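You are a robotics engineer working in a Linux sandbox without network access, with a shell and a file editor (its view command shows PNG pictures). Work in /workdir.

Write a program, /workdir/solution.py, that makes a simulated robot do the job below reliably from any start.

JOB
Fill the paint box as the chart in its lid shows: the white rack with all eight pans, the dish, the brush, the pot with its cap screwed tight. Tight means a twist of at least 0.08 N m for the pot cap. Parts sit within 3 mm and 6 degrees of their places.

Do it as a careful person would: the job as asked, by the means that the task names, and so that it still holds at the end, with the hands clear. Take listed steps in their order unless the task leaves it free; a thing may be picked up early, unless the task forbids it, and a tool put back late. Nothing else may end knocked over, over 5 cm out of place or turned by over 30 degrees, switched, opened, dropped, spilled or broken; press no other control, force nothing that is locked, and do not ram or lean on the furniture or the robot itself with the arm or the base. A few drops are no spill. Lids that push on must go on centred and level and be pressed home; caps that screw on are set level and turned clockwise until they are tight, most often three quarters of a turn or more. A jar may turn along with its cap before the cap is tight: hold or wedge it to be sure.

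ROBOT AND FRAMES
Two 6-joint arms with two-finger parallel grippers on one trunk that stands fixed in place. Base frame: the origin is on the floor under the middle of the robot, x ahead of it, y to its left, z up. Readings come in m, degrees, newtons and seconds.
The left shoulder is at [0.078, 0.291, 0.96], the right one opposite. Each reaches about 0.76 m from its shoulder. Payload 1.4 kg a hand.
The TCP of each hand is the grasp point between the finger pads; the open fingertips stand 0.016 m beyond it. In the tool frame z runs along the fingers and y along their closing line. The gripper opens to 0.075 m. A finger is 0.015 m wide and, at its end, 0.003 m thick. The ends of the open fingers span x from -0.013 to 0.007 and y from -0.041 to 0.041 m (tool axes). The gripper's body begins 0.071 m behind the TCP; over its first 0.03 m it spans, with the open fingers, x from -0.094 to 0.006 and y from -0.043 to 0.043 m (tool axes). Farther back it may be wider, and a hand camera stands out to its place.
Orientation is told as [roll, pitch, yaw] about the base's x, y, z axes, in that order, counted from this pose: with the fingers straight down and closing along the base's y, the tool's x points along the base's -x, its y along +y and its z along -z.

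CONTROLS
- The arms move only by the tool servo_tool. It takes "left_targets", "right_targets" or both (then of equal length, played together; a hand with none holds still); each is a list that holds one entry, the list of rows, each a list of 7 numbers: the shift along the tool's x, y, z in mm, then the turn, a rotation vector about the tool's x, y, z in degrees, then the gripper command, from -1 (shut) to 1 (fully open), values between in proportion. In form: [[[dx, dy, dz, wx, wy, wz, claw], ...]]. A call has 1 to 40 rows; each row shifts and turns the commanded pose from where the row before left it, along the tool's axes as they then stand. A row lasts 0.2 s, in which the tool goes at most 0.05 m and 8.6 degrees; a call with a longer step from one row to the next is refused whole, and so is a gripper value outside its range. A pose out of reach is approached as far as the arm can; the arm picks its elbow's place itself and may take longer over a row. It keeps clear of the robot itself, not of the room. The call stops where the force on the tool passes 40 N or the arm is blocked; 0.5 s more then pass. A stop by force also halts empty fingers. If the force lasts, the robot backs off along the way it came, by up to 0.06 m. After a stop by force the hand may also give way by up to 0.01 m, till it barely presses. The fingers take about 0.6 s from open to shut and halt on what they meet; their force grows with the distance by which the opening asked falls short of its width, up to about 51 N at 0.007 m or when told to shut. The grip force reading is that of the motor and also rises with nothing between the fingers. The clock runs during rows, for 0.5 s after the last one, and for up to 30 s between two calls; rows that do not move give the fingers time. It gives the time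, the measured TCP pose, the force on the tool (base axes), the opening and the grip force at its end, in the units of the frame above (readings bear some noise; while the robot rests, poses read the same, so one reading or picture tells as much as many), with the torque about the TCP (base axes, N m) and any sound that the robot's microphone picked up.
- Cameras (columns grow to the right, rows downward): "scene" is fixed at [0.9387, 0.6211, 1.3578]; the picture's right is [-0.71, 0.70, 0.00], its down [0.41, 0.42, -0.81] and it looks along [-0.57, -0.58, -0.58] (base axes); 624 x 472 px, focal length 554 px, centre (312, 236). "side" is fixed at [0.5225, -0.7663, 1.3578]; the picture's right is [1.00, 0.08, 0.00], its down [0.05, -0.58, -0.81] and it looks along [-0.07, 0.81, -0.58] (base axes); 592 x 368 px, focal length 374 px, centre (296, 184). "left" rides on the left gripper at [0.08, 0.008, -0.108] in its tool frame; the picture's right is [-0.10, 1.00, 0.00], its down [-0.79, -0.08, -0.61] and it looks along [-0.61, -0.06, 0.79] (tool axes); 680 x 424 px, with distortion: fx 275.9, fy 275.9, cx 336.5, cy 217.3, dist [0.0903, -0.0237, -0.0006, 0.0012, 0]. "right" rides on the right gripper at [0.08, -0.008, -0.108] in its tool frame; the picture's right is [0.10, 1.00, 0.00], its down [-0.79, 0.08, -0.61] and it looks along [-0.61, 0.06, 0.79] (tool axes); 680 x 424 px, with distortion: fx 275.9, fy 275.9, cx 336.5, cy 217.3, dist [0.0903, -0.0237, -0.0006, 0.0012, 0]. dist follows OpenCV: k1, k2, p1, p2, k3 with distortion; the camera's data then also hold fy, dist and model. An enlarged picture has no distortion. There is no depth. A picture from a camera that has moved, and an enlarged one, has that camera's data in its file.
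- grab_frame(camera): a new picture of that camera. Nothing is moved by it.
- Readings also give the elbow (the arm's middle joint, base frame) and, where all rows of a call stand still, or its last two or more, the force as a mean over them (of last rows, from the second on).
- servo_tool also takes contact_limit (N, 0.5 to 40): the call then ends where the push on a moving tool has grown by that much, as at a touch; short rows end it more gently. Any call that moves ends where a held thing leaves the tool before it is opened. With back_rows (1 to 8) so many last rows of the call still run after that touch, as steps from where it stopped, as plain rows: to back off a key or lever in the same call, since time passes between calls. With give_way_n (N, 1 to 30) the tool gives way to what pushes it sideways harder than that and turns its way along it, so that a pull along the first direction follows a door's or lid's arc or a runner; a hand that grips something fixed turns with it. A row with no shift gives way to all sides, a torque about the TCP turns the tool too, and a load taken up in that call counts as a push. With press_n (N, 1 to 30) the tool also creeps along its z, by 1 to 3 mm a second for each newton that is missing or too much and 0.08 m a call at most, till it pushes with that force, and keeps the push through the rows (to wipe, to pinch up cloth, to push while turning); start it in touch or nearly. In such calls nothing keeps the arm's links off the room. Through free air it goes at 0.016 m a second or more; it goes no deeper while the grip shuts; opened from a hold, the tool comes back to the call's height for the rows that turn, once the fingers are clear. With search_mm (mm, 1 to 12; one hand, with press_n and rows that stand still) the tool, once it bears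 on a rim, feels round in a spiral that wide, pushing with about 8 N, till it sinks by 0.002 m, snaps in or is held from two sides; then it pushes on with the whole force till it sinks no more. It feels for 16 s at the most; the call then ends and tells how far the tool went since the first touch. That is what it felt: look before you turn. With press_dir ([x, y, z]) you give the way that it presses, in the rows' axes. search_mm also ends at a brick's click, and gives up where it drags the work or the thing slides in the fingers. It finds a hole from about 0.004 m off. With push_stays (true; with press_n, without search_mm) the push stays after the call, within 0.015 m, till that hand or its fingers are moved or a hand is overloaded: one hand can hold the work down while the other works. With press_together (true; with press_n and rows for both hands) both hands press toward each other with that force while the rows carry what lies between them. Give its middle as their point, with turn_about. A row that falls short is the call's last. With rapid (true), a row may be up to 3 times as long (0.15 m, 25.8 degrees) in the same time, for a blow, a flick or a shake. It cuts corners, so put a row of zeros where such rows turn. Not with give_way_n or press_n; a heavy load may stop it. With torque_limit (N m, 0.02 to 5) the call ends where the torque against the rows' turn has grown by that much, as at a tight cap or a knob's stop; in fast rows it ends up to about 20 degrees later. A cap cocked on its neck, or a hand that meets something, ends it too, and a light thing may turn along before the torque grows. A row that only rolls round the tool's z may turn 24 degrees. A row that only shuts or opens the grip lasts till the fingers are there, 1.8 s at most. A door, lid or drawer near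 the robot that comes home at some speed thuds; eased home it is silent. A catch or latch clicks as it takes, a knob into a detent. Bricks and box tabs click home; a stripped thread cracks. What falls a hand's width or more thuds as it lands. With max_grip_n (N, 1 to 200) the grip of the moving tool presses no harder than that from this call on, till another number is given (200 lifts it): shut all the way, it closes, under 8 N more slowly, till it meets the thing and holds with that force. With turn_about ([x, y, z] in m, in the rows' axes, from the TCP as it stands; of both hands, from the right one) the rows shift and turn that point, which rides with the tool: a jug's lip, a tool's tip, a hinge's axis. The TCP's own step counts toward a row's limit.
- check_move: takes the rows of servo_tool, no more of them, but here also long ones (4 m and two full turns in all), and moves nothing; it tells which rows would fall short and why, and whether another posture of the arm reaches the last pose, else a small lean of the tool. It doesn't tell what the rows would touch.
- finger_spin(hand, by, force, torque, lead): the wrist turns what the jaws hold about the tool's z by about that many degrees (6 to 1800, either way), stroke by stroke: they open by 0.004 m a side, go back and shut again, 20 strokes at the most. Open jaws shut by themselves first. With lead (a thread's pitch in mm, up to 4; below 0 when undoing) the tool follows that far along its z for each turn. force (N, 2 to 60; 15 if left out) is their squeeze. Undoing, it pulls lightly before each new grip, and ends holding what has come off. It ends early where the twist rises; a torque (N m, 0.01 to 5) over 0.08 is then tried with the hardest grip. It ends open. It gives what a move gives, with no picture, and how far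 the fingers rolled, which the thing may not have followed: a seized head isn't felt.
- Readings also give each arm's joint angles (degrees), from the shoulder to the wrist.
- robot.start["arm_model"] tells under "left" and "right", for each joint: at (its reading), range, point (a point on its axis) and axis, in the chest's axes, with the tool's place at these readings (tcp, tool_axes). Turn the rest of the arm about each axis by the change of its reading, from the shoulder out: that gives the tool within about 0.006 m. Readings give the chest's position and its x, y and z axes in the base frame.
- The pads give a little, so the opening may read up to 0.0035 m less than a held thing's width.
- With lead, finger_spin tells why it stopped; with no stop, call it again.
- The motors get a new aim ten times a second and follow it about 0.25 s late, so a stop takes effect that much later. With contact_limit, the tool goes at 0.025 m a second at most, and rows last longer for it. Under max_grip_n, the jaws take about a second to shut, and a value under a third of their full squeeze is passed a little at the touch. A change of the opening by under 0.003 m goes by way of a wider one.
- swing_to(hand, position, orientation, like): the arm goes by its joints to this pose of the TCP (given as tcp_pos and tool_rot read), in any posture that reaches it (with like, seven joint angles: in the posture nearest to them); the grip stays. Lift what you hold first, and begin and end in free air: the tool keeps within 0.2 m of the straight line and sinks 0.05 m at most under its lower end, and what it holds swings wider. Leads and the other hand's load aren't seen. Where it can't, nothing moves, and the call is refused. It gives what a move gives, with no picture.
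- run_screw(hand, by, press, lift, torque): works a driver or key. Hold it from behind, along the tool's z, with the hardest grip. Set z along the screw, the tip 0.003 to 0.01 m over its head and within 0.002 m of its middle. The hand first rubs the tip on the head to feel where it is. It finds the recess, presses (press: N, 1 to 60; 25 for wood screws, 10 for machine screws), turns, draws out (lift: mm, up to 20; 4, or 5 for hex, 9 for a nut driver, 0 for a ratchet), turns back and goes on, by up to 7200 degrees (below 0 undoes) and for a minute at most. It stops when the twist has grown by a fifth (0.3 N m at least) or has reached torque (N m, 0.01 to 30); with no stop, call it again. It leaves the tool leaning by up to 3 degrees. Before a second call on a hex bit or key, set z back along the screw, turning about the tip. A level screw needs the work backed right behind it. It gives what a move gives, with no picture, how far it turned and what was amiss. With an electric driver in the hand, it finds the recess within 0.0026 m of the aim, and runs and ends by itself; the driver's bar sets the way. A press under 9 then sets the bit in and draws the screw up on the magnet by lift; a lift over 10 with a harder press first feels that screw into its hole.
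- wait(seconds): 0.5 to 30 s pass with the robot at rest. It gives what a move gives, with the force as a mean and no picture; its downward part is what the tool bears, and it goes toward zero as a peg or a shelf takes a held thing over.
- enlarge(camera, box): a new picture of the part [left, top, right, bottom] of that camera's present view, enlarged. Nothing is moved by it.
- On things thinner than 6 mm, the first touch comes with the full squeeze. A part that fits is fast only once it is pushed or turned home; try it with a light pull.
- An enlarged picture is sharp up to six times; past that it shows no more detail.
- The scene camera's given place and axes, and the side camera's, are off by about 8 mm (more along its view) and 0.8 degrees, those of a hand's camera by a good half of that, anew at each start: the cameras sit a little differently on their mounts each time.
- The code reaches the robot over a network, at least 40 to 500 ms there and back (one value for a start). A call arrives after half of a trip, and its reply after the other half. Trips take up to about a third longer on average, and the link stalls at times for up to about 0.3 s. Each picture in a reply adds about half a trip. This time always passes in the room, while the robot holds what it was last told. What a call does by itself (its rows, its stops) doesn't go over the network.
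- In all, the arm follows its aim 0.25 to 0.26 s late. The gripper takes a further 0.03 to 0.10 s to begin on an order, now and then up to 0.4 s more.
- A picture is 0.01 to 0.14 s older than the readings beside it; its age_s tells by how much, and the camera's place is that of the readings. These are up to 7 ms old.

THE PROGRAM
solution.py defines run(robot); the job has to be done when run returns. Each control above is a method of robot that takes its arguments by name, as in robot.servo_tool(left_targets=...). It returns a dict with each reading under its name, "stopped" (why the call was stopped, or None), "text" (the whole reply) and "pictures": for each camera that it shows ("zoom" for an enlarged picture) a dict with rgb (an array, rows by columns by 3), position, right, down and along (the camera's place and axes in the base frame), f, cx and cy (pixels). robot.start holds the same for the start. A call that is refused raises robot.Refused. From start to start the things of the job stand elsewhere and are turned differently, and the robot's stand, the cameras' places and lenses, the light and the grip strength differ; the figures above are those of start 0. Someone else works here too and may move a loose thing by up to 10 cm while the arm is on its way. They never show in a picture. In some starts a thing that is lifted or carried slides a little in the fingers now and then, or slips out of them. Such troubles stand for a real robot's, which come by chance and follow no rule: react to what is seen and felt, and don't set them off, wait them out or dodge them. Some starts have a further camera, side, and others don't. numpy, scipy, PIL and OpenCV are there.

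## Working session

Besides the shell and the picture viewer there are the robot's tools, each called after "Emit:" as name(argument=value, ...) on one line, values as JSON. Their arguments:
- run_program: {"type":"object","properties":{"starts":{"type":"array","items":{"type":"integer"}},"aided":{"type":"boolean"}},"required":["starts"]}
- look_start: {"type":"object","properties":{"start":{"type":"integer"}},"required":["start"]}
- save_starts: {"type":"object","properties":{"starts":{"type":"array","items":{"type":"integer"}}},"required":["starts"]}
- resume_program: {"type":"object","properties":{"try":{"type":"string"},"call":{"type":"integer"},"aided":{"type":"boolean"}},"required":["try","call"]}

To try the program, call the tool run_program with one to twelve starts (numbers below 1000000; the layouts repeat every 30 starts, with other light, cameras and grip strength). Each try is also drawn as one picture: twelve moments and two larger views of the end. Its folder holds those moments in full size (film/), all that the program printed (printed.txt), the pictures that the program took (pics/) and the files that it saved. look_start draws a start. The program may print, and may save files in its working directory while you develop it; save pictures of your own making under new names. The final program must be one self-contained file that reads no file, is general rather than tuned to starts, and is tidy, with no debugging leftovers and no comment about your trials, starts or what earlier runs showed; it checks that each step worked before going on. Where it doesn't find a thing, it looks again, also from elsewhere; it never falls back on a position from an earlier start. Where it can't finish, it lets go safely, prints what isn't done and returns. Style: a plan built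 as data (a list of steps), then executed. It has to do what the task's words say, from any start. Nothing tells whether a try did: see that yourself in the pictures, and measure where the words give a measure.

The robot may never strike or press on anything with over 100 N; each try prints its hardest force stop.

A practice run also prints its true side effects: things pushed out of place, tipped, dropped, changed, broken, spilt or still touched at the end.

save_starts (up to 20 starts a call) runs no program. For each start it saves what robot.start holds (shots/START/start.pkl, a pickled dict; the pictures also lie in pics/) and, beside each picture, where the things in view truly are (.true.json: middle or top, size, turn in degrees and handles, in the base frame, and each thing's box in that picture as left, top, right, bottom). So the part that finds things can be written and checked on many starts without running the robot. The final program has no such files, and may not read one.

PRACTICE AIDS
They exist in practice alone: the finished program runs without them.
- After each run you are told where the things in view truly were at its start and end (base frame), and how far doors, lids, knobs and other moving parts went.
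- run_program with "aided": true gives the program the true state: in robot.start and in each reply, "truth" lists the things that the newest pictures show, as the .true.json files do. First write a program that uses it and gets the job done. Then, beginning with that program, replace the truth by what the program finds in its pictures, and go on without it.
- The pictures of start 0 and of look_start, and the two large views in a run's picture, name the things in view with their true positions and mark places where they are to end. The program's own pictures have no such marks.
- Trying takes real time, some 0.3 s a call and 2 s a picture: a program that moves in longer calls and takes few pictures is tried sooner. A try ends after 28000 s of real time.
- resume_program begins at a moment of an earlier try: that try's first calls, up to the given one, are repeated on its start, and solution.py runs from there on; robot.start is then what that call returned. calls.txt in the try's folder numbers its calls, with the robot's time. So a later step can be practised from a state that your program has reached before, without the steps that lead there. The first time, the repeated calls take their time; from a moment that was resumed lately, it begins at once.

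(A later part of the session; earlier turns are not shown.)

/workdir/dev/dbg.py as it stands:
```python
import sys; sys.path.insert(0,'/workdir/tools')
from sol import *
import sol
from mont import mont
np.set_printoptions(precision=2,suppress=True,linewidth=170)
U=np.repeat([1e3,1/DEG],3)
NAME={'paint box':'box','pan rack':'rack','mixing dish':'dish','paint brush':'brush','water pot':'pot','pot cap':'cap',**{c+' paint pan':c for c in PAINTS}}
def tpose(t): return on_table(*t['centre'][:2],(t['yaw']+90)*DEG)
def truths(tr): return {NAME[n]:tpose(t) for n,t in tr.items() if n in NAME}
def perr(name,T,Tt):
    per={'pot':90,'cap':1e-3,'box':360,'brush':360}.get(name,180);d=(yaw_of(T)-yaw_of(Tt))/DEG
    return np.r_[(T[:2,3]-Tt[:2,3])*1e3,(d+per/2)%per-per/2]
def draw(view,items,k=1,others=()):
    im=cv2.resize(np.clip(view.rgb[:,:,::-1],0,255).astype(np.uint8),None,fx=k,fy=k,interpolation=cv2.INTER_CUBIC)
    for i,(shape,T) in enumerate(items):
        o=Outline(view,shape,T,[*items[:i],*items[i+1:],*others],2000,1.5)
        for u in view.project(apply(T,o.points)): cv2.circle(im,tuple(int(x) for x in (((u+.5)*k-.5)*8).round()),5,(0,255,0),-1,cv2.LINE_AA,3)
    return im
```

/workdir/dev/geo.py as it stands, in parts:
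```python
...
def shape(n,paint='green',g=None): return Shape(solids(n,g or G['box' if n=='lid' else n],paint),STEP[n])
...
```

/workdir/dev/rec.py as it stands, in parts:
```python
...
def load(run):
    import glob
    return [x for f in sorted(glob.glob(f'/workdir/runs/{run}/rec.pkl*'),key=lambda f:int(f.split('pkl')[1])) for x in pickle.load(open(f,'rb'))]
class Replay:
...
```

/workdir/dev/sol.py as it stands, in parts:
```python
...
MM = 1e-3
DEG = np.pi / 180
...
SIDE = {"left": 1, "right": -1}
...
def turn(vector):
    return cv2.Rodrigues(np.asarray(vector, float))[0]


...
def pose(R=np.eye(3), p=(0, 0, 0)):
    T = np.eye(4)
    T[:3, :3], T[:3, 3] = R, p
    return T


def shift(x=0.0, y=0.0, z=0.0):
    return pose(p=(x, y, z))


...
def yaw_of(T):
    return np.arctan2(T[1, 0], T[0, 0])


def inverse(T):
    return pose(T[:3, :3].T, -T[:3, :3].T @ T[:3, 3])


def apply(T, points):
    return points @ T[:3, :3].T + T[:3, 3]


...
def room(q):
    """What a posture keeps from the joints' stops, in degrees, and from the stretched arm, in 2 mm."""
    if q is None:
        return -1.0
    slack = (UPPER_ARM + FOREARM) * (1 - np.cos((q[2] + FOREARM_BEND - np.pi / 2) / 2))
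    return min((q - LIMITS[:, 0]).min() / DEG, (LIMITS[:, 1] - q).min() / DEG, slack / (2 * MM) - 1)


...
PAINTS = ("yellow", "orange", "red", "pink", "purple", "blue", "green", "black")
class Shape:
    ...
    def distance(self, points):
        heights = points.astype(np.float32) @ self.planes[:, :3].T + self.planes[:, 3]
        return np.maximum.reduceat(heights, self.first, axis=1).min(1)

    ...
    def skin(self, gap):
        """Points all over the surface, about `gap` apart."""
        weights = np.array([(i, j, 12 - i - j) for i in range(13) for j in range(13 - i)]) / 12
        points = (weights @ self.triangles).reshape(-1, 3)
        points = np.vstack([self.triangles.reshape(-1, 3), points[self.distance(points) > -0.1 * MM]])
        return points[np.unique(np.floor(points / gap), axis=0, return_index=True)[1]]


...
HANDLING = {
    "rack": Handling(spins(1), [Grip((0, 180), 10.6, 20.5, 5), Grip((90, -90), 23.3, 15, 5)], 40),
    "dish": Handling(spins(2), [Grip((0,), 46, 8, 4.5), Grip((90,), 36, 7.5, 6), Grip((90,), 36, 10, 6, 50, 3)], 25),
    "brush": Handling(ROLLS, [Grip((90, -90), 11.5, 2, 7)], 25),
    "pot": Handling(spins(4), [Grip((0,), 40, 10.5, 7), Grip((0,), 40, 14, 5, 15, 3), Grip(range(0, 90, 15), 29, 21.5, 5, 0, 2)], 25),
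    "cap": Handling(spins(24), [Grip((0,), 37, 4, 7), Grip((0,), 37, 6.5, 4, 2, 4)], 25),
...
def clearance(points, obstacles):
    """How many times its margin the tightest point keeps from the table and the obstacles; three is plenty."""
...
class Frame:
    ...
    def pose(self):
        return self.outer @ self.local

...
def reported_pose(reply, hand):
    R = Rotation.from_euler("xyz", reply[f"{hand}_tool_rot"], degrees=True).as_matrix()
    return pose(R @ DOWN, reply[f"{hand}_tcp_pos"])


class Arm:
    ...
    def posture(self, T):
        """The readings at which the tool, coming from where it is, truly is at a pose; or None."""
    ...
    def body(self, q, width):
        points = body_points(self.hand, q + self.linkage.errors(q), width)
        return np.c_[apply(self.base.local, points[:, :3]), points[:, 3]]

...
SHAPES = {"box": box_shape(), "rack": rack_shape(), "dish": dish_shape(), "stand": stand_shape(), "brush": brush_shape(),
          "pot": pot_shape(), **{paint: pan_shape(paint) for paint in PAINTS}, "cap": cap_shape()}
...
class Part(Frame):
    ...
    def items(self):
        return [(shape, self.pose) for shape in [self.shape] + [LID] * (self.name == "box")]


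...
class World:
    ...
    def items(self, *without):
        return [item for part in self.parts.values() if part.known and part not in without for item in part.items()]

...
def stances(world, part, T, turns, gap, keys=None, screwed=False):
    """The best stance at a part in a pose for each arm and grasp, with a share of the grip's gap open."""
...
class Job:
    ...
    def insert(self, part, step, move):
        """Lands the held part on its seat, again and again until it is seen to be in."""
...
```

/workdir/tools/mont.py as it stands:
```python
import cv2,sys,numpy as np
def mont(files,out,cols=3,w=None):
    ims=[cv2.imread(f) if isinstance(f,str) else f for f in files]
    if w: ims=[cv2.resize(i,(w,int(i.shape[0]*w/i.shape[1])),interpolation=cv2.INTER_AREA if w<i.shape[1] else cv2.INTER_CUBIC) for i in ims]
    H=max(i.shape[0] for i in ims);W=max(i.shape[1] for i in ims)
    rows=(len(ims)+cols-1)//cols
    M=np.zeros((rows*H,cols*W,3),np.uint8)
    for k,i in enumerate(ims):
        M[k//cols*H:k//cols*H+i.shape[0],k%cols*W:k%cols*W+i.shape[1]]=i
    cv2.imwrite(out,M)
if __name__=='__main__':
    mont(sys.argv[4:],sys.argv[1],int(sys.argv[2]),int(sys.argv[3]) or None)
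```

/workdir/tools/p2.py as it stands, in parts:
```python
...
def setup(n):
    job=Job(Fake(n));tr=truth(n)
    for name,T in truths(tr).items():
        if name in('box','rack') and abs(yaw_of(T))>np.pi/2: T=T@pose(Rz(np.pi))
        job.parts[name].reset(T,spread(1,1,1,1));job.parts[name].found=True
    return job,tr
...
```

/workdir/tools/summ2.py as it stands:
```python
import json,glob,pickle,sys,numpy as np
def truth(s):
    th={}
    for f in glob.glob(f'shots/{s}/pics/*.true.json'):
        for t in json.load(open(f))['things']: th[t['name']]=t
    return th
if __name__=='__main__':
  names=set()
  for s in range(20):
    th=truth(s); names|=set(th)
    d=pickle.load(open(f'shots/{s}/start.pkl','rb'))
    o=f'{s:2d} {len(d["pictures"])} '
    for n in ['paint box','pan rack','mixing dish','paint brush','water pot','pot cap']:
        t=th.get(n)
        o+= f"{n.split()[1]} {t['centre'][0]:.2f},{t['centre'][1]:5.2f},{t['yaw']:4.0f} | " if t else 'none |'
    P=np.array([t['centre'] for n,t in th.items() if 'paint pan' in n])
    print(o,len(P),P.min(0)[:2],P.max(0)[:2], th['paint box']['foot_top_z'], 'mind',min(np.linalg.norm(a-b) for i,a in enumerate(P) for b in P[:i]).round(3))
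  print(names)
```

```bash
cd /workdir; cat > tools/r1.py <<'E'
import sys; sys.path.insert(0,'/workdir/dev')
from rec import *
run=sys.argv[1];a,b=int(sys.argv[2]),int(sys.argv[3]);hand=sys.argv[4];names=sys.argv[5:]
L=load(run)
for i in range(a,min(b+1,len(L))):
    n,k,r=L[i]
    tr={t['name']:t for t in r.get('truth',[])}
    s=' | '.join('%s %s y%s t%s'%(x[:9],tr[y]['centre'],tr[y]['yaw'],tr[y]['tilt']) for x in names for y in tr if y==x)
    rows=k.get(hand+'_targets',[[]])[0]
    print(i,n,len(rows),{a:b for a,b in k.items() if 'targ' not in a and a!='box'},r.get('clock'),r.get(hand+'_tcp_pos'),'F',r.get(hand+'_wrist_force'),'T',r.get(hand+'_torque'),'w',r.get(hand+'_width'),r.get('heard',''),s) if 'clock' in r else print(i,n,s)
E
python tools/r1.py 017_start7 423 449 left "water pot" "pot cap" "paint box" | cut -c1-230; python - <<'E'
import sys; sys.path.insert(0,'/workdir/dev')
from rec import *
L=load('017_start10');last=None
for i,(n,k,r) in enumerate(L):
    for t in r.get('truth',[]):
        if t['name']=='paint box' and (t['centre'],t['yaw'])!=last: last=(t['centre'],t['yaw']);print(i,last)
E
```

```text
423 enlarge water pot [0.611, 0.031, 0.782] y-95.0 t0 | pot cap [0.611, 0.031, 0.795] y136.0 t0 | paint box [0.624, -0.055, 0.773] y-95.0 t0
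424 servo_tool 5 {} 871.0 [0.6038, 0.0307, 0.8072] F [2.5, -1.0, -0.2] T [0.01, 0.01, -0.02] w 0.0481  water pot [0.611, 0.031, 0.782] y-95.0 t0 | pot cap [0.611, 0.031, 0.795] y136.0 t0 | paint box [0.624, -0.055, 0.773] y-95.0 t
425 servo_tool 5 {} 872.9 [0.6037, 0.0309, 0.8079] F [-0.4, 1.0, -0.6] T [0.02, 0.05, -0.01] w 0.0481  water pot [0.611, 0.031, 0.782] y-95.0 t0 | pot cap [0.611, 0.031, 0.795] y136.0 t0 | paint box [0.624, -0.055, 0.773] y-95.0 t
426 servo_tool 3 {'max_grip_n': 15} 875.0 [0.6038, 0.0311, 0.8079] F [-0.6, 0.2, 0.6] T [-0.02, -0.01, 0.0] w 0.0358  water pot [0.611, 0.031, 0.782] y-95.0 t0 | pot cap [0.611, 0.031, 0.795] y136.0 t0 | paint box [0.624, -0.055, 
427 servo_tool 3 {} 876.4 [0.6042, 0.0343, 0.8071] F [4.1, -2.9, 1.7] T [0.08, 0.05, 0.05] w 0.0358  water pot [0.611, 0.032, 0.782] y-96.0 t0 | pot cap [0.611, 0.032, 0.795] y122.0 t0 | paint box [0.624, -0.055, 0.773] y-95.0 t0
428 servo_tool 3 {} 877.7 [0.6051, 0.0365, 0.8059] F [0.4, -2.0, 2.7] T [0.03, 0.01, 0.1] w 0.0358  water pot [0.611, 0.032, 0.782] y-96.0 t0 | pot cap [0.611, 0.032, 0.795] y107.0 t0 | paint box [0.624, -0.055, 0.773] y-95.0 t0
429 servo_tool 3 {} 879.4 [0.6054, 0.0393, 0.8061] F [3.1, -1.8, 1.3] T [0.07, 0.0, 0.18] w 0.0352  water pot [0.611, 0.032, 0.782] y-96.0 t1 | pot cap [0.611, 0.032, 0.795] y97.0 t1 | paint box [0.624, -0.055, 0.773] y-95.0 t0
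430 servo_tool 3 {} 880.7 [0.6074, 0.0402, 0.8047] F [-7.6, 2.4, 3.1] T [-0.01, -0.09, 0.4] w 0.0353  water pot [0.611, 0.032, 0.782] y-96.0 t0 | pot cap [0.611, 0.032, 0.794] y87.0 t0 | paint box [0.624, -0.055, 0.773] y-95.0 t0
431 servo_tool 2 {} 881.8 [0.6076, 0.0393, 0.8057] F [-0.6, 0.4, 1.2] T [0.03, -0.01, 0.03] w 0.0355  water pot [0.611, 0.032, 0.782] y-96.0 t0 | pot cap [0.611, 0.032, 0.795] y88.0 t0 | paint box [0.624, -0.055, 0.773] y-95.0 t0
432 servo_tool 3 {} 883.4 [0.6077, 0.0394, 0.8057] F [-0.2, 0.1, 1.0] T [0.01, 0.0, 0.02] w 0.0483  water pot [0.611, 0.032, 0.782] y-96.0 t0 | pot cap [0.611, 0.032, 0.794] y88.0 t0 | paint box [0.624, -0.055, 0.773] y-95.0 t0
433 servo_tool 22 {} 888.5 [0.6038, 0.0316, 0.8062] F [1.3, 0.4, 0.4] T [0.06, 0.0, -0.01] w 0.0483  water pot [0.611, 0.031, 0.782] y-95.0 t0 | pot cap [0.611, 0.031, 0.794] y89.0 t0 | paint box [0.624, -0.055, 0.773] y-95.0 t0
434 enlarge water pot [0.611, 0.031, 0.782] y-95.0 t0 | pot cap [0.611, 0.031, 0.794] y89.0 t0 | paint box [0.624, -0.055, 0.773] y-95.0 t0
435 servo_tool 5 {} 891.0 [0.6034, 0.0305, 0.8063] F [-3.8, 2.6, -0.6] T [0.01, -0.01, -0.05] w 0.0483  water pot [0.611, 0.031, 0.782] y-95.0 t0 | pot cap [0.611, 0.031, 0.794] y89.0 t0 | paint box [0.624, -0.055, 0.773] y-95.0 t
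436 servo_tool 5 {} 892.8 [0.6036, 0.0304, 0.8073] F [-4.2, 2.6, -0.1] T [-0.03, -0.02, -0.01] w 0.0483  water pot [0.611, 0.031, 0.782] y-95.0 t0 | pot cap [0.611, 0.031, 0.794] y89.0 t0 | paint box [0.624, -0.055, 0.773] y-95.0 
437 servo_tool 5 {} 894.5 [0.6042, 0.0304, 0.8095] F [-0.5, 1.2, 0.1] T [0.03, 0.02, -0.01] w 0.0483  water pot [0.611, 0.031, 0.782] y-95.0 t0 | pot cap [0.611, 0.031, 0.794] y89.0 t0 | paint box [0.624, -0.055, 0.773] y-95.0 t0
438 servo_tool 5 {} 896.2 [0.6042, 0.0308, 0.8077] F [0.3, -0.7, -0.2] T [0.04, 0.01, 0.02] w 0.0483  water pot [0.611, 0.031, 0.782] y-95.0 t0 | pot cap [0.611, 0.031, 0.794] y89.0 t0 | paint box [0.624, -0.055, 0.773] y-95.0 t0
439 servo_tool 3 {'max_grip_n': 15} 898.5 [0.6041, 0.0307, 0.8075] F [-0.4, 1.1, 0.2] T [0.0, -0.02, 0.01] w 0.0355  water pot [0.611, 0.031, 0.782] y-95.0 t0 | pot cap [0.611, 0.031, 0.794] y89.0 t0 | paint box [0.624, -0.055, 0.
440 servo_tool 3 {} 899.9 [0.6015, 0.0347, 0.8067] F [2.5, -2.9, 3.2] T [0.08, 0.0, 0.05] w 0.0357  water pot [0.611, 0.031, 0.782] y-96.0 t0 | pot cap [0.611, 0.031, 0.794] y88.0 t0 | paint box [0.624, -0.055, 0.773] y-95.0 t0
441 servo_tool 3 {} 901.7 [0.6016, 0.0374, 0.8057] F [1.3, -1.9, 2.9] T [0.05, 0.03, 0.25] w 0.0351  water pot [0.611, 0.032, 0.782] y-96.0 t0 | pot cap [0.611, 0.032, 0.794] y87.0 t0 | paint box [0.624, -0.055, 0.773] y-95.0 t0
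442 servo_tool 3 {} 903.6 [0.6014, 0.0412, 0.8047] F [-4.5, 2.4, 4.2] T [-0.08, -0.06, 0.0] w 0.0348  water pot [0.611, 0.031, 0.782] y-95.0 t0 | pot cap [0.611, 0.031, 0.794] y89.0 t0 | paint box [0.624, -0.055, 0.773] y-95.0 t0
443 servo_tool 3 {} 905.5 [0.6003, 0.0457, 0.8057] F [-8.6, 2.9, 6.3] T [-0.11, -0.08, -0.01] w 0.0317  water pot [0.611, 0.031, 0.782] y-95.0 t0 | pot cap [0.611, 0.031, 0.794] y89.0 t1 | paint box [0.624, -0.055, 0.773] y-95.0 t
444 servo_tool 3 {} 907.2 [0.6022, 0.0522, 0.808] F [-9.6, 5.0, 5.1] T [-0.05, -0.11, -0.01] w 0.0215  water pot [0.611, 0.031, 0.782] y-95.0 t0 | pot cap [0.611, 0.031, 0.794] y89.0 t0 | paint box [0.624, -0.055, 0.773] y-95.0 t0
445 servo_tool 2 {} 908.4 [0.601, 0.0552, 0.8108] F [-7.2, 2.4, 1.7] T [-0.01, -0.05, -0.03] w 0.0001  water pot [0.611, 0.031, 0.782] y-96.0 t0 | pot cap [0.611, 0.031, 0.794] y88.0 t0 | paint box [0.624, -0.055, 0.773] y-96.0 t0
446 swing_to 0 {'hand': 'left', 'position': [0.601, 0.0552, 0.8108], 'orientation': [-6.5, -41.2, -60.5]} 909.3 [0.601, 0.0555, 0.8112] F [1.5, 0.8, -0.1] T [-0.02, 0.03, -0.03] w 0.0001  water pot [0.611, 0.031, 0.782] y-96.0 t0 
447 servo_tool 3 {} 911.3 [0.601, 0.0556, 0.811] F [0.0, 1.1, 0.3] T [0.02, -0.04, -0.01] w 0.0509  water pot [0.611, 0.031, 0.782] y-96.0 t0 | pot cap [0.611, 0.031, 0.794] y88.0 t0 | paint box [0.624, -0.055, 0.773] y-96.0 t0
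448 servo_tool 10 {} 914.4 [0.5999, 0.0574, 0.8398] F [-8.2, 1.9, -1.0] T [0.02, -0.07, 0.04] w 0.0509  water pot [0.611, 0.031, 0.782] y-96.0 t0 | pot cap [0.611, 0.031, 0.794] y88.0 t0 | paint box [0.624, -0.055, 0.773] y-96.0 t
449 grab_frame water pot [0.611, 0.031, 0.782] y-96.0 t0 | pot cap [0.611, 0.031, 0.794] y88.0 t0 | paint box [0.624, -0.055, 0.773] y-96.0 t0
0 ([0.607, -0.052, 0.773], -87.0)
216 ([0.607, -0.079, 0.773], -77.0)
```

```bash
cd /workdir; python tools/r1.py 017_start10 214 217 left "pan rack" "paint box" | cut -c1-230; python - <<'E'
import sys; sys.path.insert(0,'/workdir/dev')
from rec import *
L=load('017_start7');last=None
for i,(n,k,r) in enumerate(L):
    for t in r.get('truth',[]):
        if i>440 and t['name'] in('water pot',) and (t['centre'],t['yaw'])!=last: last=(t['centre'],t['yaw']);print(i,n,last,t['tilt'],r.get('left_tcp_pos'),r.get('right_tcp_pos'),r.get('heard'))
for run,h in(('017_start4','right'),('017_start10','right'),('017_start7','left')):
    L=load(run);out=[]
    for i,(n,k,r) in enumerate(L):
        if k.get('max_grip_n')==15:
            s=[r[h+'_width']]
            for n2,k2,r2 in L[i+1:i+9]:
                if n2!='servo_tool' or len(k2[h+'_targets'][0])!=3 or r2[h+'_width']>.04: break
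                s.append(r2[h+'_width'])
            out.append((np.array(s)*1e3).round(1).tolist())
    print(run,*out[-6:],sep='\n')
E
cat tools/p2.py tools/p3.py tools/p4.py
```

```text
214 servo_tool 3 {'max_grip_n': 40} 411.6 [0.6243, 0.2801, 0.7993] F [-5.0, 0.4, -0.2] T [-0.02, -0.06, 0.02] w 0.0111  pan rack [0.63, 0.279, 0.774] y89.0 t0 | paint box [0.607, -0.052, 0.773] y-87.0 t0
215 servo_tool 10 {} 414.2 [0.6191, 0.2798, 0.8256] F [3.4, 0.3, -0.8] T [0.03, 0.07, -0.02] w 0.0111  pan rack [0.624, 0.279, 0.799] y89.0 t2 | paint box [0.607, -0.052, 0.773] y-87.0 t0
216 servo_tool 19 {} 418.8 [0.4597, 0.0958, 0.8184] F [-0.1, 0.1, -2.4] T [0.01, -0.03, 0.03] w 0.011  pan rack [0.465, 0.098, 0.792] y91.0 t2 | paint box [0.607, -0.079, 0.773] y-77.0 t0
217 grab_frame pan rack [0.465, 0.098, 0.792] y91.0 t2 | paint box [0.607, -0.079, 0.773] y-77.0 t0
441 servo_tool ([0.611, 0.032, 0.782], -96.0) 0 [0.6016, 0.0374, 0.8057] [0.2329, -0.417, 0.9684] None
442 servo_tool ([0.611, 0.031, 0.782], -95.0) 0 [0.6014, 0.0412, 0.8047] [0.2329, -0.417, 0.9684] None
445 servo_tool ([0.611, 0.031, 0.782], -96.0) 0 [0.601, 0.0552, 0.8108] [0.2329, -0.4171, 0.9684] None
506 servo_tool ([0.647, 0.028, 0.796], -99.0) 123 [0.2339, 0.4165, 0.9692] [0.6641, -0.0598, 0.8324] None
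508 servo_tool ([0.653, 0.028, 0.793], -98.0) 160 [0.2338, 0.4165, 0.9692] [0.6711, -0.0599, 0.8167] None
510 servo_tool ([0.652, 0.027, 0.794], -100.0) 157 [0.2338, 0.4165, 0.9693] [0.6722, -0.0614, 0.8183] None
511 servo_tool ([0.647, 0.024, 0.794], -108.0) 153 [0.2338, 0.4165, 0.9693] [0.6653, -0.0676, 0.8183] None
512 servo_tool ([0.649, 0.025, 0.793], -106.0) 159 [0.2339, 0.4165, 0.9693] [0.6671, -0.066, 0.8157] None
513 servo_tool ([0.649, 0.025, 0.793], -105.0) 160 [0.2339, 0.4166, 0.9694] [0.6675, -0.0651, 0.8152] None
515 servo_tool ([0.649, 0.025, 0.793], -106.0) 159 [0.2339, 0.4167, 0.9694] [0.6674, -0.0649, 0.8162] None
516 servo_tool ([0.648, 0.025, 0.793], -106.0) 156 [0.234, 0.4167, 0.9695] [0.6691, -0.0653, 0.8155] None
517 servo_tool ([0.646, 0.025, 0.794], -107.0) 153 [0.234, 0.4167, 0.9695] [0.6636, -0.0659, 0.818] None
518 servo_tool ([0.647, 0.025, 0.793], -106.0) 158 [0.234, 0.4167, 0.9695] [0.6684, -0.0584, 0.8133] None
522 servo_tool ([0.647, 0.024, 0.793], -110.0) 159 [0.2341, 0.4168, 0.9696] [0.6648, -0.0613, 0.8134] None
524 servo_tool ([0.645, 0.024, 0.794], -110.0) 156 [0.2341, 0.4168, 0.9697] [0.6662, -0.0614, 0.8159] None
525 servo_tool ([0.646, 0.023, 0.793], -110.0) 159 [0.2342, 0.4168, 0.9697] [0.6632, -0.0616, 0.8139] None
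526 servo_tool ([0.645, 0.024, 0.794], -109.0) 157 [0.2342, 0.4168, 0.9697] [0.6656, -0.0615, 0.8154] None
527 servo_tool ([0.645, 0.024, 0.793], -109.0) 156 [0.2344, 0.4168, 0.9698] [0.6674, -0.0615, 0.8152] None
528 servo_tool ([0.64, 0.023, 0.794], -109.0) 155 [0.2344, 0.4168, 0.9698] [0.6591, -0.0627, 0.8167] None
529 servo_tool ([0.641, 0.023, 0.793], -109.0) 157 [0.2344, 0.4168, 0.9698] [0.6622, -0.0615, 0.8162] None
530 servo_tool ([0.641, 0.023, 0.793], -107.0) 156 [0.2344, 0.4168, 0.9698] [0.6654, -0.0607, 0.8168] None
531 servo_tool ([0.64, 0.023, 0.793], -107.0) 155 [0.2344, 0.4168, 0.9698] [0.6674, -0.059, 0.8176] None
533 servo_tool ([0.641, 0.023, 0.793], -107.0) 155 [0.2345, 0.4169, 0.9699] [0.6663, -0.0577, 0.8136] None
536 servo_tool ([0.64, 0.023, 0.793], -107.0) 155 [0.2345, 0.4169, 0.97] [0.662, -0.0585, 0.8143] None
538 servo_tool ([0.641, 0.022, 0.793], -109.0) 156 [0.2345, 0.4169, 0.97] [0.6621, -0.0604, 0.8142] None
539 servo_tool ([0.64, 0.021, 0.793], -113.0) 155 [0.2345, 0.4169, 0.97] [0.6628, -0.0627, 0.8158] None
540 servo_tool ([0.64, 0.021, 0.793], -111.0) 152 [0.2345, 0.4169, 0.97] [0.6644, -0.0623, 0.8165] None
541 servo_tool ([0.636, 0.02, 0.793], -111.0) 155 [0.2345, 0.4169, 0.97] [0.6553, -0.0633, 0.8159] None
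542 servo_tool ([0.636, 0.021, 0.793], -107.0) 157 [0.2345, 0.4169, 0.97] [0.6596, -0.0588, 0.8157] None
552 servo_tool ([0.636, 0.021, 0.793], -106.0) 156 [0.2346, 0.417, 0.9701] [0.6633, -0.056, 0.8165] None
556 servo_tool ([0.635, 0.021, 0.793], -106.0) 155 [0.2346, 0.4169, 0.9702] [0.6638, -0.0556, 0.8154] None
557 servo_tool ([0.635, 0.021, 0.793], -105.0) 155 [0.2346, 0.4169, 0.9702] [0.6667, -0.055, 0.8175] None
558 servo_tool ([0.636, 0.021, 0.793], -105.0) 155 [0.2346, 0.4169, 0.9702] [0.6661, -0.0558, 0.8169] None
559 servo_tool ([0.636, 0.021, 0.793], -106.0) 158 [0.2346, 0.4169, 0.9702] [0.6596, -0.0557, 0.8148] None
566 servo_tool ([0.636, 0.02, 0.793], -108.0) 159 [0.2346, 0.4169, 0.9702] [0.6599, -0.0556, 0.8136] None
568 servo_tool ([0.636, 0.02, 0.793], -109.0) 159 [0.2346, 0.4169, 0.9702] [0.6605, -0.0574, 0.8134] None
569 servo_tool ([0.636, 0.02, 0.793], -108.0) 159 [0.2346, 0.4169, 0.9702] [0.6609, -0.0578, 0.8138] None
571 servo_tool ([0.636, 0.019, 0.793], -110.0) 158 [0.2346, 0.4169, 0.9703] [0.6605, -0.0596, 0.8133] None
572 servo_tool ([0.636, 0.019, 0.793], -109.0) 156 [0.2346, 0.4169, 0.9703] [0.6614, -0.0594, 0.8153] None
580 servo_tool ([0.636, 0.02, 0.793], -107.0) 159 [0.2346, 0.4169, 0.9703] [0.6603, -0.0573, 0.8149] None
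586 servo_tool ([0.636, 0.019, 0.793], -108.0) 157 [0.2346, 0.4169, 0.9703] [0.6605, -0.0581, 0.8159] None
592 servo_tool ([0.636, 0.019, 0.793], -107.0) 157 [0.2345, 0.4169, 0.9703] [0.6602, -0.0558, 0.8151] None
599 servo_tool ([0.636, 0.019, 0.793], -106.0) 159 [0.2345, 0.4169, 0.9703] [0.6615, -0.0576, 0.8148] None
601 servo_tool ([0.636, 0.019, 0.793], -107.0) 158 [0.2345, 0.4169, 0.9703] [0.6618, -0.0588, 0.8154] None
603 servo_tool ([0.636, 0.019, 0.794], -107.0) 158 [0.2345, 0.4169, 0.9703] [0.6626, -0.0561, 0.8116] None
604 servo_tool ([0.636, 0.019, 0.793], -107.0) 158 [0.2345, 0.4169, 0.9703] [0.6644, -0.0559, 0.8143] None
609 servo_tool ([0.636, 0.019, 0.793], -106.0) 158 [0.2345, 0.4169, 0.9703] [0.6614, -0.0559, 0.8148] None
617 servo_tool ([0.637, 0.019, 0.794], -106.0) 161 [0.2345, 0.4168, 0.9703] [0.6634, -0.0559, 0.8119] None
618 servo_tool ([0.636, 0.019, 0.793], -106.0) 160 [0.2345, 0.4169, 0.9703] [0.6658, -0.0564, 0.8149] None
620 servo_tool ([0.635, 0.02, 0.793], -99.0) 151 [0.2346, 0.417, 0.9705] [0.6592, -0.0594, 0.8328] None
621 servo_tool ([0.524, 0.05, 0.78], -101.0) 90 [0.2346, 0.417, 0.9705] [0.464, -0.069, 0.8073] None
017_start4
[35.3, 35.3, 35.3, 35.3, 35.3, 35.3, 35.3]
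[35.3, 35.3, 35.3, 35.3, 35.3, 35.3, 35.3]
[35.6, 35.6, 35.6, 35.6, 35.6, 35.6, 35.6]
[35.2, 35.2, 35.2, 35.2, 35.2, 35.2, 35.2]
[35.4, 36.1, 36.1]
[35.4, 36.1, 36.1]
017_start10
[36.2, 36.2, 36.2, 36.2, 36.2]
[36.3, 36.3, 36.3, 36.3, 36.3]
[36.1, 36.1, 36.1, 36.1, 36.1]
[36.1, 36.1, 36.1, 36.1, 36.1]
[36.2, 36.1, 36.2]
[35.7, 35.9, 36.0]
017_start7
[36.0, 36.0, 36.0, 36.0, 36.0, 36.0]
[36.0, 36.0, 36.0, 36.0, 36.0, 36.0]
[36.2, 36.2, 36.2, 36.2, 36.2, 36.2]
[35.8, 35.8, 35.8, 35.8, 35.8, 35.8]
[35.8, 35.8, 35.8, 35.2, 35.3]
[35.5, 35.7, 35.1, 34.8, 31.7, 21.5]
import sys,pickle,time; sys.path.insert(0,'/workdir/dev')
from dbg import *
from summ2 import truth
class Fake:
    def __init__(s,n): s.start=pickle.load(open(f'/workdir/shots/{n}/start.pkl','rb'))
def setup(n):
    job=Job(Fake(n));tr=truth(n)
    for name,T in truths(tr).items():
        if name in('box','rack') and abs(yaw_of(T))>np.pi/2: T=T@pose(Rz(np.pi))
        job.parts[name].reset(T,spread(1,1,1,1));job.parts[name].found=True
    return job,tr
if __name__=='__main__':
  for n in range(20):
    job,tr=setup(n);B=job.parts['box'].pose;line=[]
    T=B@shift(*np.array([*POCKETS['pot'][:2],7.8+20])*MM)
    for arm in job.arms.values():
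        best=[]
        for lean in (0,8,16,24,30,36,42):
            ok=[]
            for h in range(-180,180,5):
                R=tool_axes(h*DEG,lean*DEG);X=T@pose(R,(*-(R@PAD)[:2],4*MM-(TIP_CORNERS@R[2]).min()));q=arm.posture(X)
                ok.append(room(q)>3 and clearance(arm.body(q,.047),job.parts['box'].items())>0)
            run=max((len(list(g)) for k,g in itertools.groupby(ok+ok) if k),default=0);best.append(min(run,72)*5)
        line.append(best)
    print(n,(T[:2,3]*1e3).round(),line)
import sys,pickle,time; sys.path.insert(0,'/workdir/dev')
from p2 import *
def lean(m): return np.arccos(-m.hold[2,2])/DEG*np.sign(LEANS[m.grasp%len(LEANS)]+1e-6)
def fake_table(job):
    w=job.world;bx=job.parts['box'].pose[0,3]
    for p in job.parts.values():
        if p.found: w.table.bears(p)
    w.table.covered[:]=TABLE_CELLS[...,0]>bx+.04
def simulate(job,only=None):
    w=job.world;w.table.grazed_by=lambda p:False;line='';fake_table(job);plan=make_plan(PAINTS);worst=0
    while step:=job.next_step(plan):
        part,home=job.parts[step.part],job.parts[step.home]
        if part.found and (only is None or step.part in only):
            try:
                for k in range(3):
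                    m=choose_move(w,part,step,job.grudges)
                    line+=' %s:%s%.0f/%.0f%s(%.0f)'%(part.name[:3],m.arm.hand[0],m.grip.width,lean(m),'s%.0f'%(m.place.sweep/DEG) if m.place.sweep else '',m.cost)
                    if m.spot is None: break
                    line+='@%.2f,%.2f'%tuple(m.spot[:2,3]);part.reset(m.spot,spread(1,1,1,1))
            except Trouble as t:
                line+=' **%s**'%t;job.failures[step.part]+=2;continue
        part.reset(step.seat,spread(1,1,1,1),home);part.found=True;part.seat=step.seat
    return line
if __name__=='__main__':
  for n in map(int,sys.argv[1:]) if len(sys.argv)>1 else range(20):
    job,tr=setup(n);t0=time.time();print(n,simulate(job),'%.0fs'%(time.time()-t0),flush=True)
import sys; sys.path.insert(0,'/workdir/dev')
from p2 import *
def scan(job,part,headings,width,tips,offs=(0,),rolls=(0,),gap=4):
    obst=job.parts['box'].items();res=[]
    for arm in job.arms.values():
        for h,lean,o,r in itertools.product(headings,range(-48,61,3),offs,rolls):
            R=Rz(h*DEG)@Rx(r*DEG)@Ry(-lean*DEG)@DOWN
            X=part.pose@pose(R,(*(-(R@PAD)+Rz(h*DEG)@[o*MM,0,0])[:2],tips*MM-(TIP_CORNERS@R[2]).min()))
            q=arm.posture(X)
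            if room(q)>0:
                c=clearance(arm.body(q,(width+2*gap)*MM),obst)*1e3
                res.append((min(c,room(q)),c,room(q),arm.hand[0],h,round(h+yaw_of(part.pose)/DEG),lean,o,r))
    res.sort(reverse=True)
    return ' | '.join('c%.1f r%.1f %s h%d(%d) l%d o%d r%d'%x[1:] for x in res[:3])
for n,name in [(0,'pot'),(1,'pot'),(18,'pot'),(19,'pot'),(5,'pot'),(6,'pot'),(9,'cap'),(16,'cap'),(18,'cap'),(3,'cap'),(12,'dish')]:
    job,tr=setup(n);p=job.parts[name];L=inverse(job.parts['box'].pose)@p.pose
    print(n,name,'at',(p.pose[:2,3]*1e3).round(),'in box',(L[:2,3]*1e3).round(),round(yaw_of(L)/DEG))
    if name=='pot':
        print('   body',scan(job,p,(0,90,180,270),40,11,(0,-8,-14)))
        print('   neck',scan(job,p,range(0,360,5),29,21.5))
    if name=='cap': print('   cap',scan(job,p,range(0,360,5),37,4,(0,-3)))
    if name=='dish': print('   dish',scan(job,p,(90,270),36,8,(0,-20,-40,-50)))
```

```bash
cd /workdir; cat > tools/r2.py <<'E'
import sys; sys.path.insert(0,'/workdir/dev')
from rec import *
from dbg import *
L=load('017_start10');h='left'
aim=reported_pose(L[0][2],h);path=[]
for i,(n,k,r) in enumerate(L[:217]):
    for row in k.get(h+'_targets',[[]])[0]:
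        aim=aim@pose(turn(np.array(row[3:6])*DEG),np.array(row[:3])*MM)
        if i==216: path.append(aim)
tr={t['name']:t for t in L[215][2]['truth']};B=tpose(tr['paint box']);R=tpose(tr['pan rack']);R[2,3]=tr['pan rack']['centre'][2]-.0136
loc=inverse(reported_pose(L[215][2],h))@R
for T in [reported_pose(L[215][2],h)]+path:
    P=apply(inverse(B)@T@loc,SHAPES['rack'].skin(.004));print((T[:3,3]*1e3).round(),'lowest y %.0f z %.0f'%(P[:,1].min()*1e3,P[:,2].min()*1e3),'x %.0f'%(P[P[:,1]<P[:,1].min()+.01,0].max()*1e3),'dist %.1f'%(SHAPES['box'].distance(P).min()*1e3))
E
python tools/r2.py
```

```text
[619. 280. 826.] lowest y 219 z 26 x 45 dist 48.5
[615. 262. 832.] lowest y 201 z 32 x 42 dist 39.0
[609. 246. 833.] lowest y 186 z 33 x 35 dist 32.1
[602. 230. 834.] lowest y 171 z 34 x 27 dist 26.0
[594. 215. 834.] lowest y 156 z 34 x 19 dist 21.5
[586. 200. 835.] lowest y 142 z 35 x 10 dist 17.6
[576. 186. 835.] lowest y 128 z 35 x -0 dist 17.6
[566. 173. 835.] lowest y 115 z 36 x -11 dist 17.9
[555. 160. 835.] lowest y 103 z 36 x -22 dist 18.0
[544. 147. 835.] lowest y 91 z 36 x -34 dist 18.1
[532. 136. 835.] lowest y 81 z 35 x -46 dist 17.9
[519. 125. 835.] lowest y 70 z 35 x -59 dist 17.6
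[506. 115. 835.] lowest y 61 z 34 x -72 dist 17.5
[493. 106. 834.] lowest y 52 z 33 x -85 dist 17.6
[479.  97. 833.] lowest y 45 z 32 x -99 dist 17.1
[465.  90. 832.] lowest y 38 z 31 x -113 dist 20.0
[465.  89. 832.] lowest y 37 z 30 x -112 dist 20.2
[465.  90. 832.] lowest y 38 z 31 x -115 dist 19.7
[465.  91. 828.] lowest y 39 z 26 x -114 dist 19.8
[465.  91. 828.] lowest y 39 z 27 x -115 dist 19.5
```

```bash
cd /workdir; cat > tools/r3.py <<'E'
"""scan runs: jumps of parts while no hand is near; slides in hand"""
import sys,glob,os; sys.path.insert(0,'/workdir/dev')
from rec import *
from dbg import *
for run in sorted(x for p in sys.argv[1:] for x in glob.glob('/workdir/runs/'+p)):
    run=os.path.basename(run);L=load(run);last={};out=[];tcp={};inh={}
    for i,(n,k,r) in enumerate(L):
        prev=dict(tcp)
        for h in SIDE:
            if h+'_tcp_pos' in r: tcp[h]=(reported_pose(r,h),r[h+'_width'])
        for t in r.get('truth',[]):
            nm=NAME.get(t['name'],t['name']);c=np.array(t['centre'])
            near=[h for h in tcp if np.linalg.norm(tcp[h][0][:3,3]-c)<.06]
            if nm in last and not near and np.linalg.norm(c-last[nm][1])>.008 and not last[nm][2] and not(nm in PAINTS and c[2]>.77 and last[nm][1][2]>.77):
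                out.append('%d(%d) %s jump %s->%s t%s'%(i,last[nm][0],nm,last[nm][1],c,t.get('tilt')))
            if near and c[2]>.79 and nm in HANDLING and 'clock' in r and tcp[near[0]][1]<.047 and tcp[near[0]][1]==prev[near[0]][1] or 0:
                p=apply(inverse(tcp[near[0]][0]),c)
                if nm in inh and inh[nm][0]>i-4 and np.linalg.norm(p-inh[nm][1])>.005 and np.linalg.norm(p)<.035 and nm!='cap': out.append('%d %s slide %s'%(i,nm,((p-inh[nm][1])*1e3).round(1)))
                inh[nm]=(i,p)
            last[nm]=(i,c,bool(near))
        if r.get('heard'): out.append('%d heard %s'%(i,r['heard']))
        if r.get('stopped'): out.append('%d STOP %s'%(i,r['stopped'][:70]))
    print(run,len(L),*out[:14],sep='\n   ')
E
python tools/r3.py '014*' '016*' '017*' | cut -c1-150
cat > tools/r4.py <<'E'
import sys,glob,os; sys.path.insert(0,'/workdir/dev')
from rec import *
from dbg import *
res={}
for run in sorted(x for p in ('016*','017*') for x in glob.glob('/workdir/runs/'+p)):
    L=load(os.path.basename(run))
    for i,(n,k,r) in enumerate(L):
        if n!='servo_tool': continue
        h='left' if 'left_targets' in k else 'right'
        if len(k[h+'_targets'][0])<5: continue
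        p=np.array(r[h+'_tcp_pos']);held='none'
        for t in r.get('truth',[]):
            if t['name'] in NAME and np.linalg.norm(np.array(t['centre'])-p)<.03 and t['foot_top_z'][0]>.785 and abs(r[h+'_width']*1e3-{'rack':11,'pot':39,'dish':45,'brush':10.5,'cap':36}.get(NAME[t['name']],18))<2: held=NAME[t['name']]
        if held=='none' and r[h+'_width']<.07: continue
        res.setdefault('pan' if held in PAINTS else held,[]).append(r[h+'_wrist_force'][2])
for k,v in res.items(): print(k,len(v),'%.2f +- %.2f'%(np.mean(v),np.std(v)/len(v)**.5),np.median(v))
E
python tools/r4.py
```

```text
014_start3
   70
   29 orange slide [ 2.3 -4.6 -1.2]
014_start4
   75
014_start8
   100
   19 yellow slide [-10.1   7.2  -2.5]
   39 orange slide [-5.9 -0.7 -2.2]
   64 red slide [2.  7.  0.2]
   89 pink slide [-4.9  4.1 -6.2]
016_start11
   283
   28 rack slide [-2.7  2.2 -3.8]
016_start2
   271
   26 rack slide [7.4 2.  1.9]
   99 pot slide [ 4.  11.8  2.3]
016_start3
   25
016_start7
   90
   40 heard thud, thud, thud
   41(40) rack jump [0.36 0.02 0.02]->[0.35 0.02 0.01] t0
017_start10
   520
   216(215) box jump [ 0.61 -0.05  0.77]->[ 0.61 -0.08  0.77] t0
   235 rack slide [ 6.4  7.  -4. ]
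   269 dish slide [ 5.9 -2.7  1.2]
   291 brush slide [ 7.6 -0.5  0.5]
017_start4
   444
   194 rack slide [ 3.3 -8.4  0.6]
   194 pink slide [ 4.3 -8.4  2.1]
017_start5
   446
   389 brush slide [ 7.1 -0.4  2.9]
   416 pot slide [-2.2 -6.   3. ]
017_start7
   663
   445 STOP stopped in row 2 (left hand): the held thing left the tool; the comman
   506(505) pot jump [0.61 0.03 0.78]->[0.65 0.03 0.8 ] t123
   506(505) cap jump [0.61 0.03 0.79]->[0.66 0.03 0.79] t123
   508(507) cap jump [0.66 0.03 0.79]->[0.66 0.03 0.78] t160
   621(620) pot jump [0.64 0.02 0.79]->[0.52 0.05 0.78] t90
   621(620) cap jump [0.64 0.02 0.78]->[0.51 0.05 0.78] t90
none 111 -0.33 +- 0.10 -0.4
rack 5 -1.30 +- 0.41 -0.8
brush 31 -0.24 +- 0.11 -0.3
pot 12 -0.39 +- 0.15 -0.30000000000000004
cap 35 0.35 +- 0.27 -0.2
pan 61 -0.40 +- 0.08 -0.4
dish 8 -0.82 +- 0.20 -0.9500000000000001
```

```bash
cd /workdir
cat > tools/p5.py <<'E'
import sys; sys.path.insert(0,'/workdir/dev')
from p2 import *
def drag(job,part,top,rad):
    obst=job.parts['box'].items();res=[];c=part.pose[:3,3]
    for arm in job.arms.values():
        for h,lean,roll in itertools.product(range(-180,180,15),range(-30,70,10),(-40,-20,0,20,40)):
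            R=Rz(h*DEG)@Rx(roll*DEG)@Ry(-lean*DEG)@DOWN
            X=pose(R,c+[0,0,top*MM]-R@[0,0,.016]+[0,0,.002]);q=arm.posture(X)
            if room(q)>1:
                cl=clearance(arm.body(q,0),obst);res.append((min(cl,room(q)/3),cl,room(q),arm.hand[0],h,lean,roll))
    res.sort(reverse=True);return ' | '.join('c%.1f r%.1f %s h%d l%d r%d'%x[1:] for x in res[:4])
def shifts(job,part):
    B=job.parts['box'];T0=B.pose;job.world.table.grazed_by=lambda p:False
    for p in job.parts.values():
        if p not in(B,part): p.found=False
    for dx in (0,-15,-30,-45):
        line=''
        for dy in (0,15,30,45):
            for a in (0,-12,-24):
                B.local=T0@shift(dx*MM,dy*MM)@pose(Rz(a*DEG));s=stances(job.world,part,part.pose,part.handling.turns,1)
                line+=' %4.1f'%min(x.cost for x in s.values()) if s else '    -'
            line+=' |'
        print('    dx',dx,line)
for n,name in [(0,'pot'),(1,'pot'),(9,'cap'),(16,'cap')]:
    job,tr=setup(n);p=job.parts[name];L=inverse(job.parts['box'].pose)@p.pose
    print(n,name,'at',(p.pose[:2,3]*1e3).round(),'yaw',round(yaw_of(p.pose)/DEG),'in box',(L[:2,3]*1e3).round(),'box',(job.parts['box'].pose[:2,3]*1e3).round(),round(yaw_of(job.parts['box'].pose)/DEG))
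    print('   drag',drag(job,p,p.shape.high[2]/MM,15))
    if n!=1: shifts(job,p)
print('all far parts')
for n in range(20):
    job,tr=setup(n);B=job.parts['box'].pose
    print(n,(B[:2,3]*1e3).round(),' '.join('%s(%.0f,%.0f)'%(k[:3],*(inverse(B)@p.pose)[:2,3]*1e3) for k,p in job.parts.items() if p.found and k!='box' and (inverse(B)@p.pose)[0,3]>.06))
E
python tools/p5.py
```

```text
0 pot at [ 709. -157.] yaw 165 in box [ 148. -139.] box [552. -29.] 4
   drag c3.0 r19.7 r h-90 l-10 r40 | c3.0 r16.4 r h-90 l-20 r40 | c3.0 r12.5 r h-105 l-30 r40 | c3.0 r11.7 r h0 l40 r40
    dx 0     -    -    - |    -    -    - |  7.1    -    - |  6.0  7.3  8.0 |
    dx -15     -    -    - |    -    -    - |  7.0 10.1  7.3 |  5.8  6.5  6.2 |
    dx -30     -    -  7.3 | 10.3    -  6.6 |  6.5  7.2  6.6 |  5.6  6.1  5.9 |
    dx -45     -    -  6.6 |  7.1  6.6  6.3 |  6.1  6.1  6.2 |  5.6  5.8  5.8 |
1 pot at [ 783. -251.] yaw 3 in box [ 188. -171.] box [595. -80.] 0
   drag c1.5 r3.6 r h-15 l50 r40 | c1.2 r2.6 r h-45 l40 r40 | c0.5 r9.9 r h-30 l50 r40 | c0.0 r2.8 r h-120 l-30 r40
9 cap at [ 643. -223.] yaw -170 in box [143. -83.] box [ 505. -133.] -3
   drag c-0.4 r48.5 r h75 l10 r-40 | c-0.4 r6.6 r h-30 l30 r0 | c-0.4 r13.7 r h-30 l50 r-20 | c-0.4 r4.7 r h75 l-20 r-40
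    dx 0     -    -    - |    -    -    - |    -    -    - |  7.2    -  7.2 |
    dx -15     -    -    - |    -    -  7.2 |    -    -  6.2 |  6.2  7.2  6.2 |
    dx -30     -    -  6.2 |    -    -  6.2 |  7.2  7.2  3.8 |  6.2  6.2  3.3 |
    dx -45     -  6.2  3.7 |  9.0  6.2  3.7 |  6.2  3.9  3.3 |  6.2  3.9  3.2 |
16 cap at [ 620. -102.] yaw 42 in box [ 123. -124.] box [499.  24.] -1
   drag c3.0 r15.3 r h15 l30 r40 | c3.0 r14.7 r h-45 l-10 r40 | c3.0 r13.5 r h0 l20 r40 | c3.0 r21.6 r h-60 l-20 r40
    dx 0     -    -    - |  7.0    -    - |  4.9    -    - |  4.1  9.2    - |
    dx -15     -    -    - |    -    -    - |  5.6    -    - |  4.4    -  8.7 |
    dx -30     -    -    - |    -    -  8.0 |  5.6    -  3.5 |  4.4    -  3.2 |
    dx -45     -    -  3.4 |    -    -  3.2 |  5.6  8.0  3.1 |  4.4  3.4  2.9 |
all far parts
0 [552. -29.] pot(148,-139)
1 [595. -80.] pot(188,-171)
2 [ 441. -133.] rac(82,324) dis(168,-217)
3 [551. -56.] pot(71,-263) cap(135,-271)
4 [459.  16.] red(89,403) cap(114,-234)
5 [ 606. -106.] pot(123,-245)
6 [ 433. -184.] rac(70,268) dis(77,-243) pot(204,-186)
7 [624. -55.] 
8 [535. -50.] dis(99,-250)
9 [ 505. -133.] cap(143,-83)
10 [607. -52.] 
11 [ 459. -141.] cap(97,-232)
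12 [ 590. -102.] dis(185,-241) yel(75,296) cap(79,-246)
13 [503.  23.] dis(97,-221) bla(202,233)
14 [ 545. -130.] 
15 [499.  -7.] rac(63,302) dis(148,-301)
16 [499.  24.] dis(145,-301) cap(123,-124)
17 [445. -30.] dis(86,-229)
18 [ 545. -180.] pot(96,-174) cap(154,-235)
19 [ 449. -113.] pot(133,-146) blu(105,309) cap(70,-333)
```

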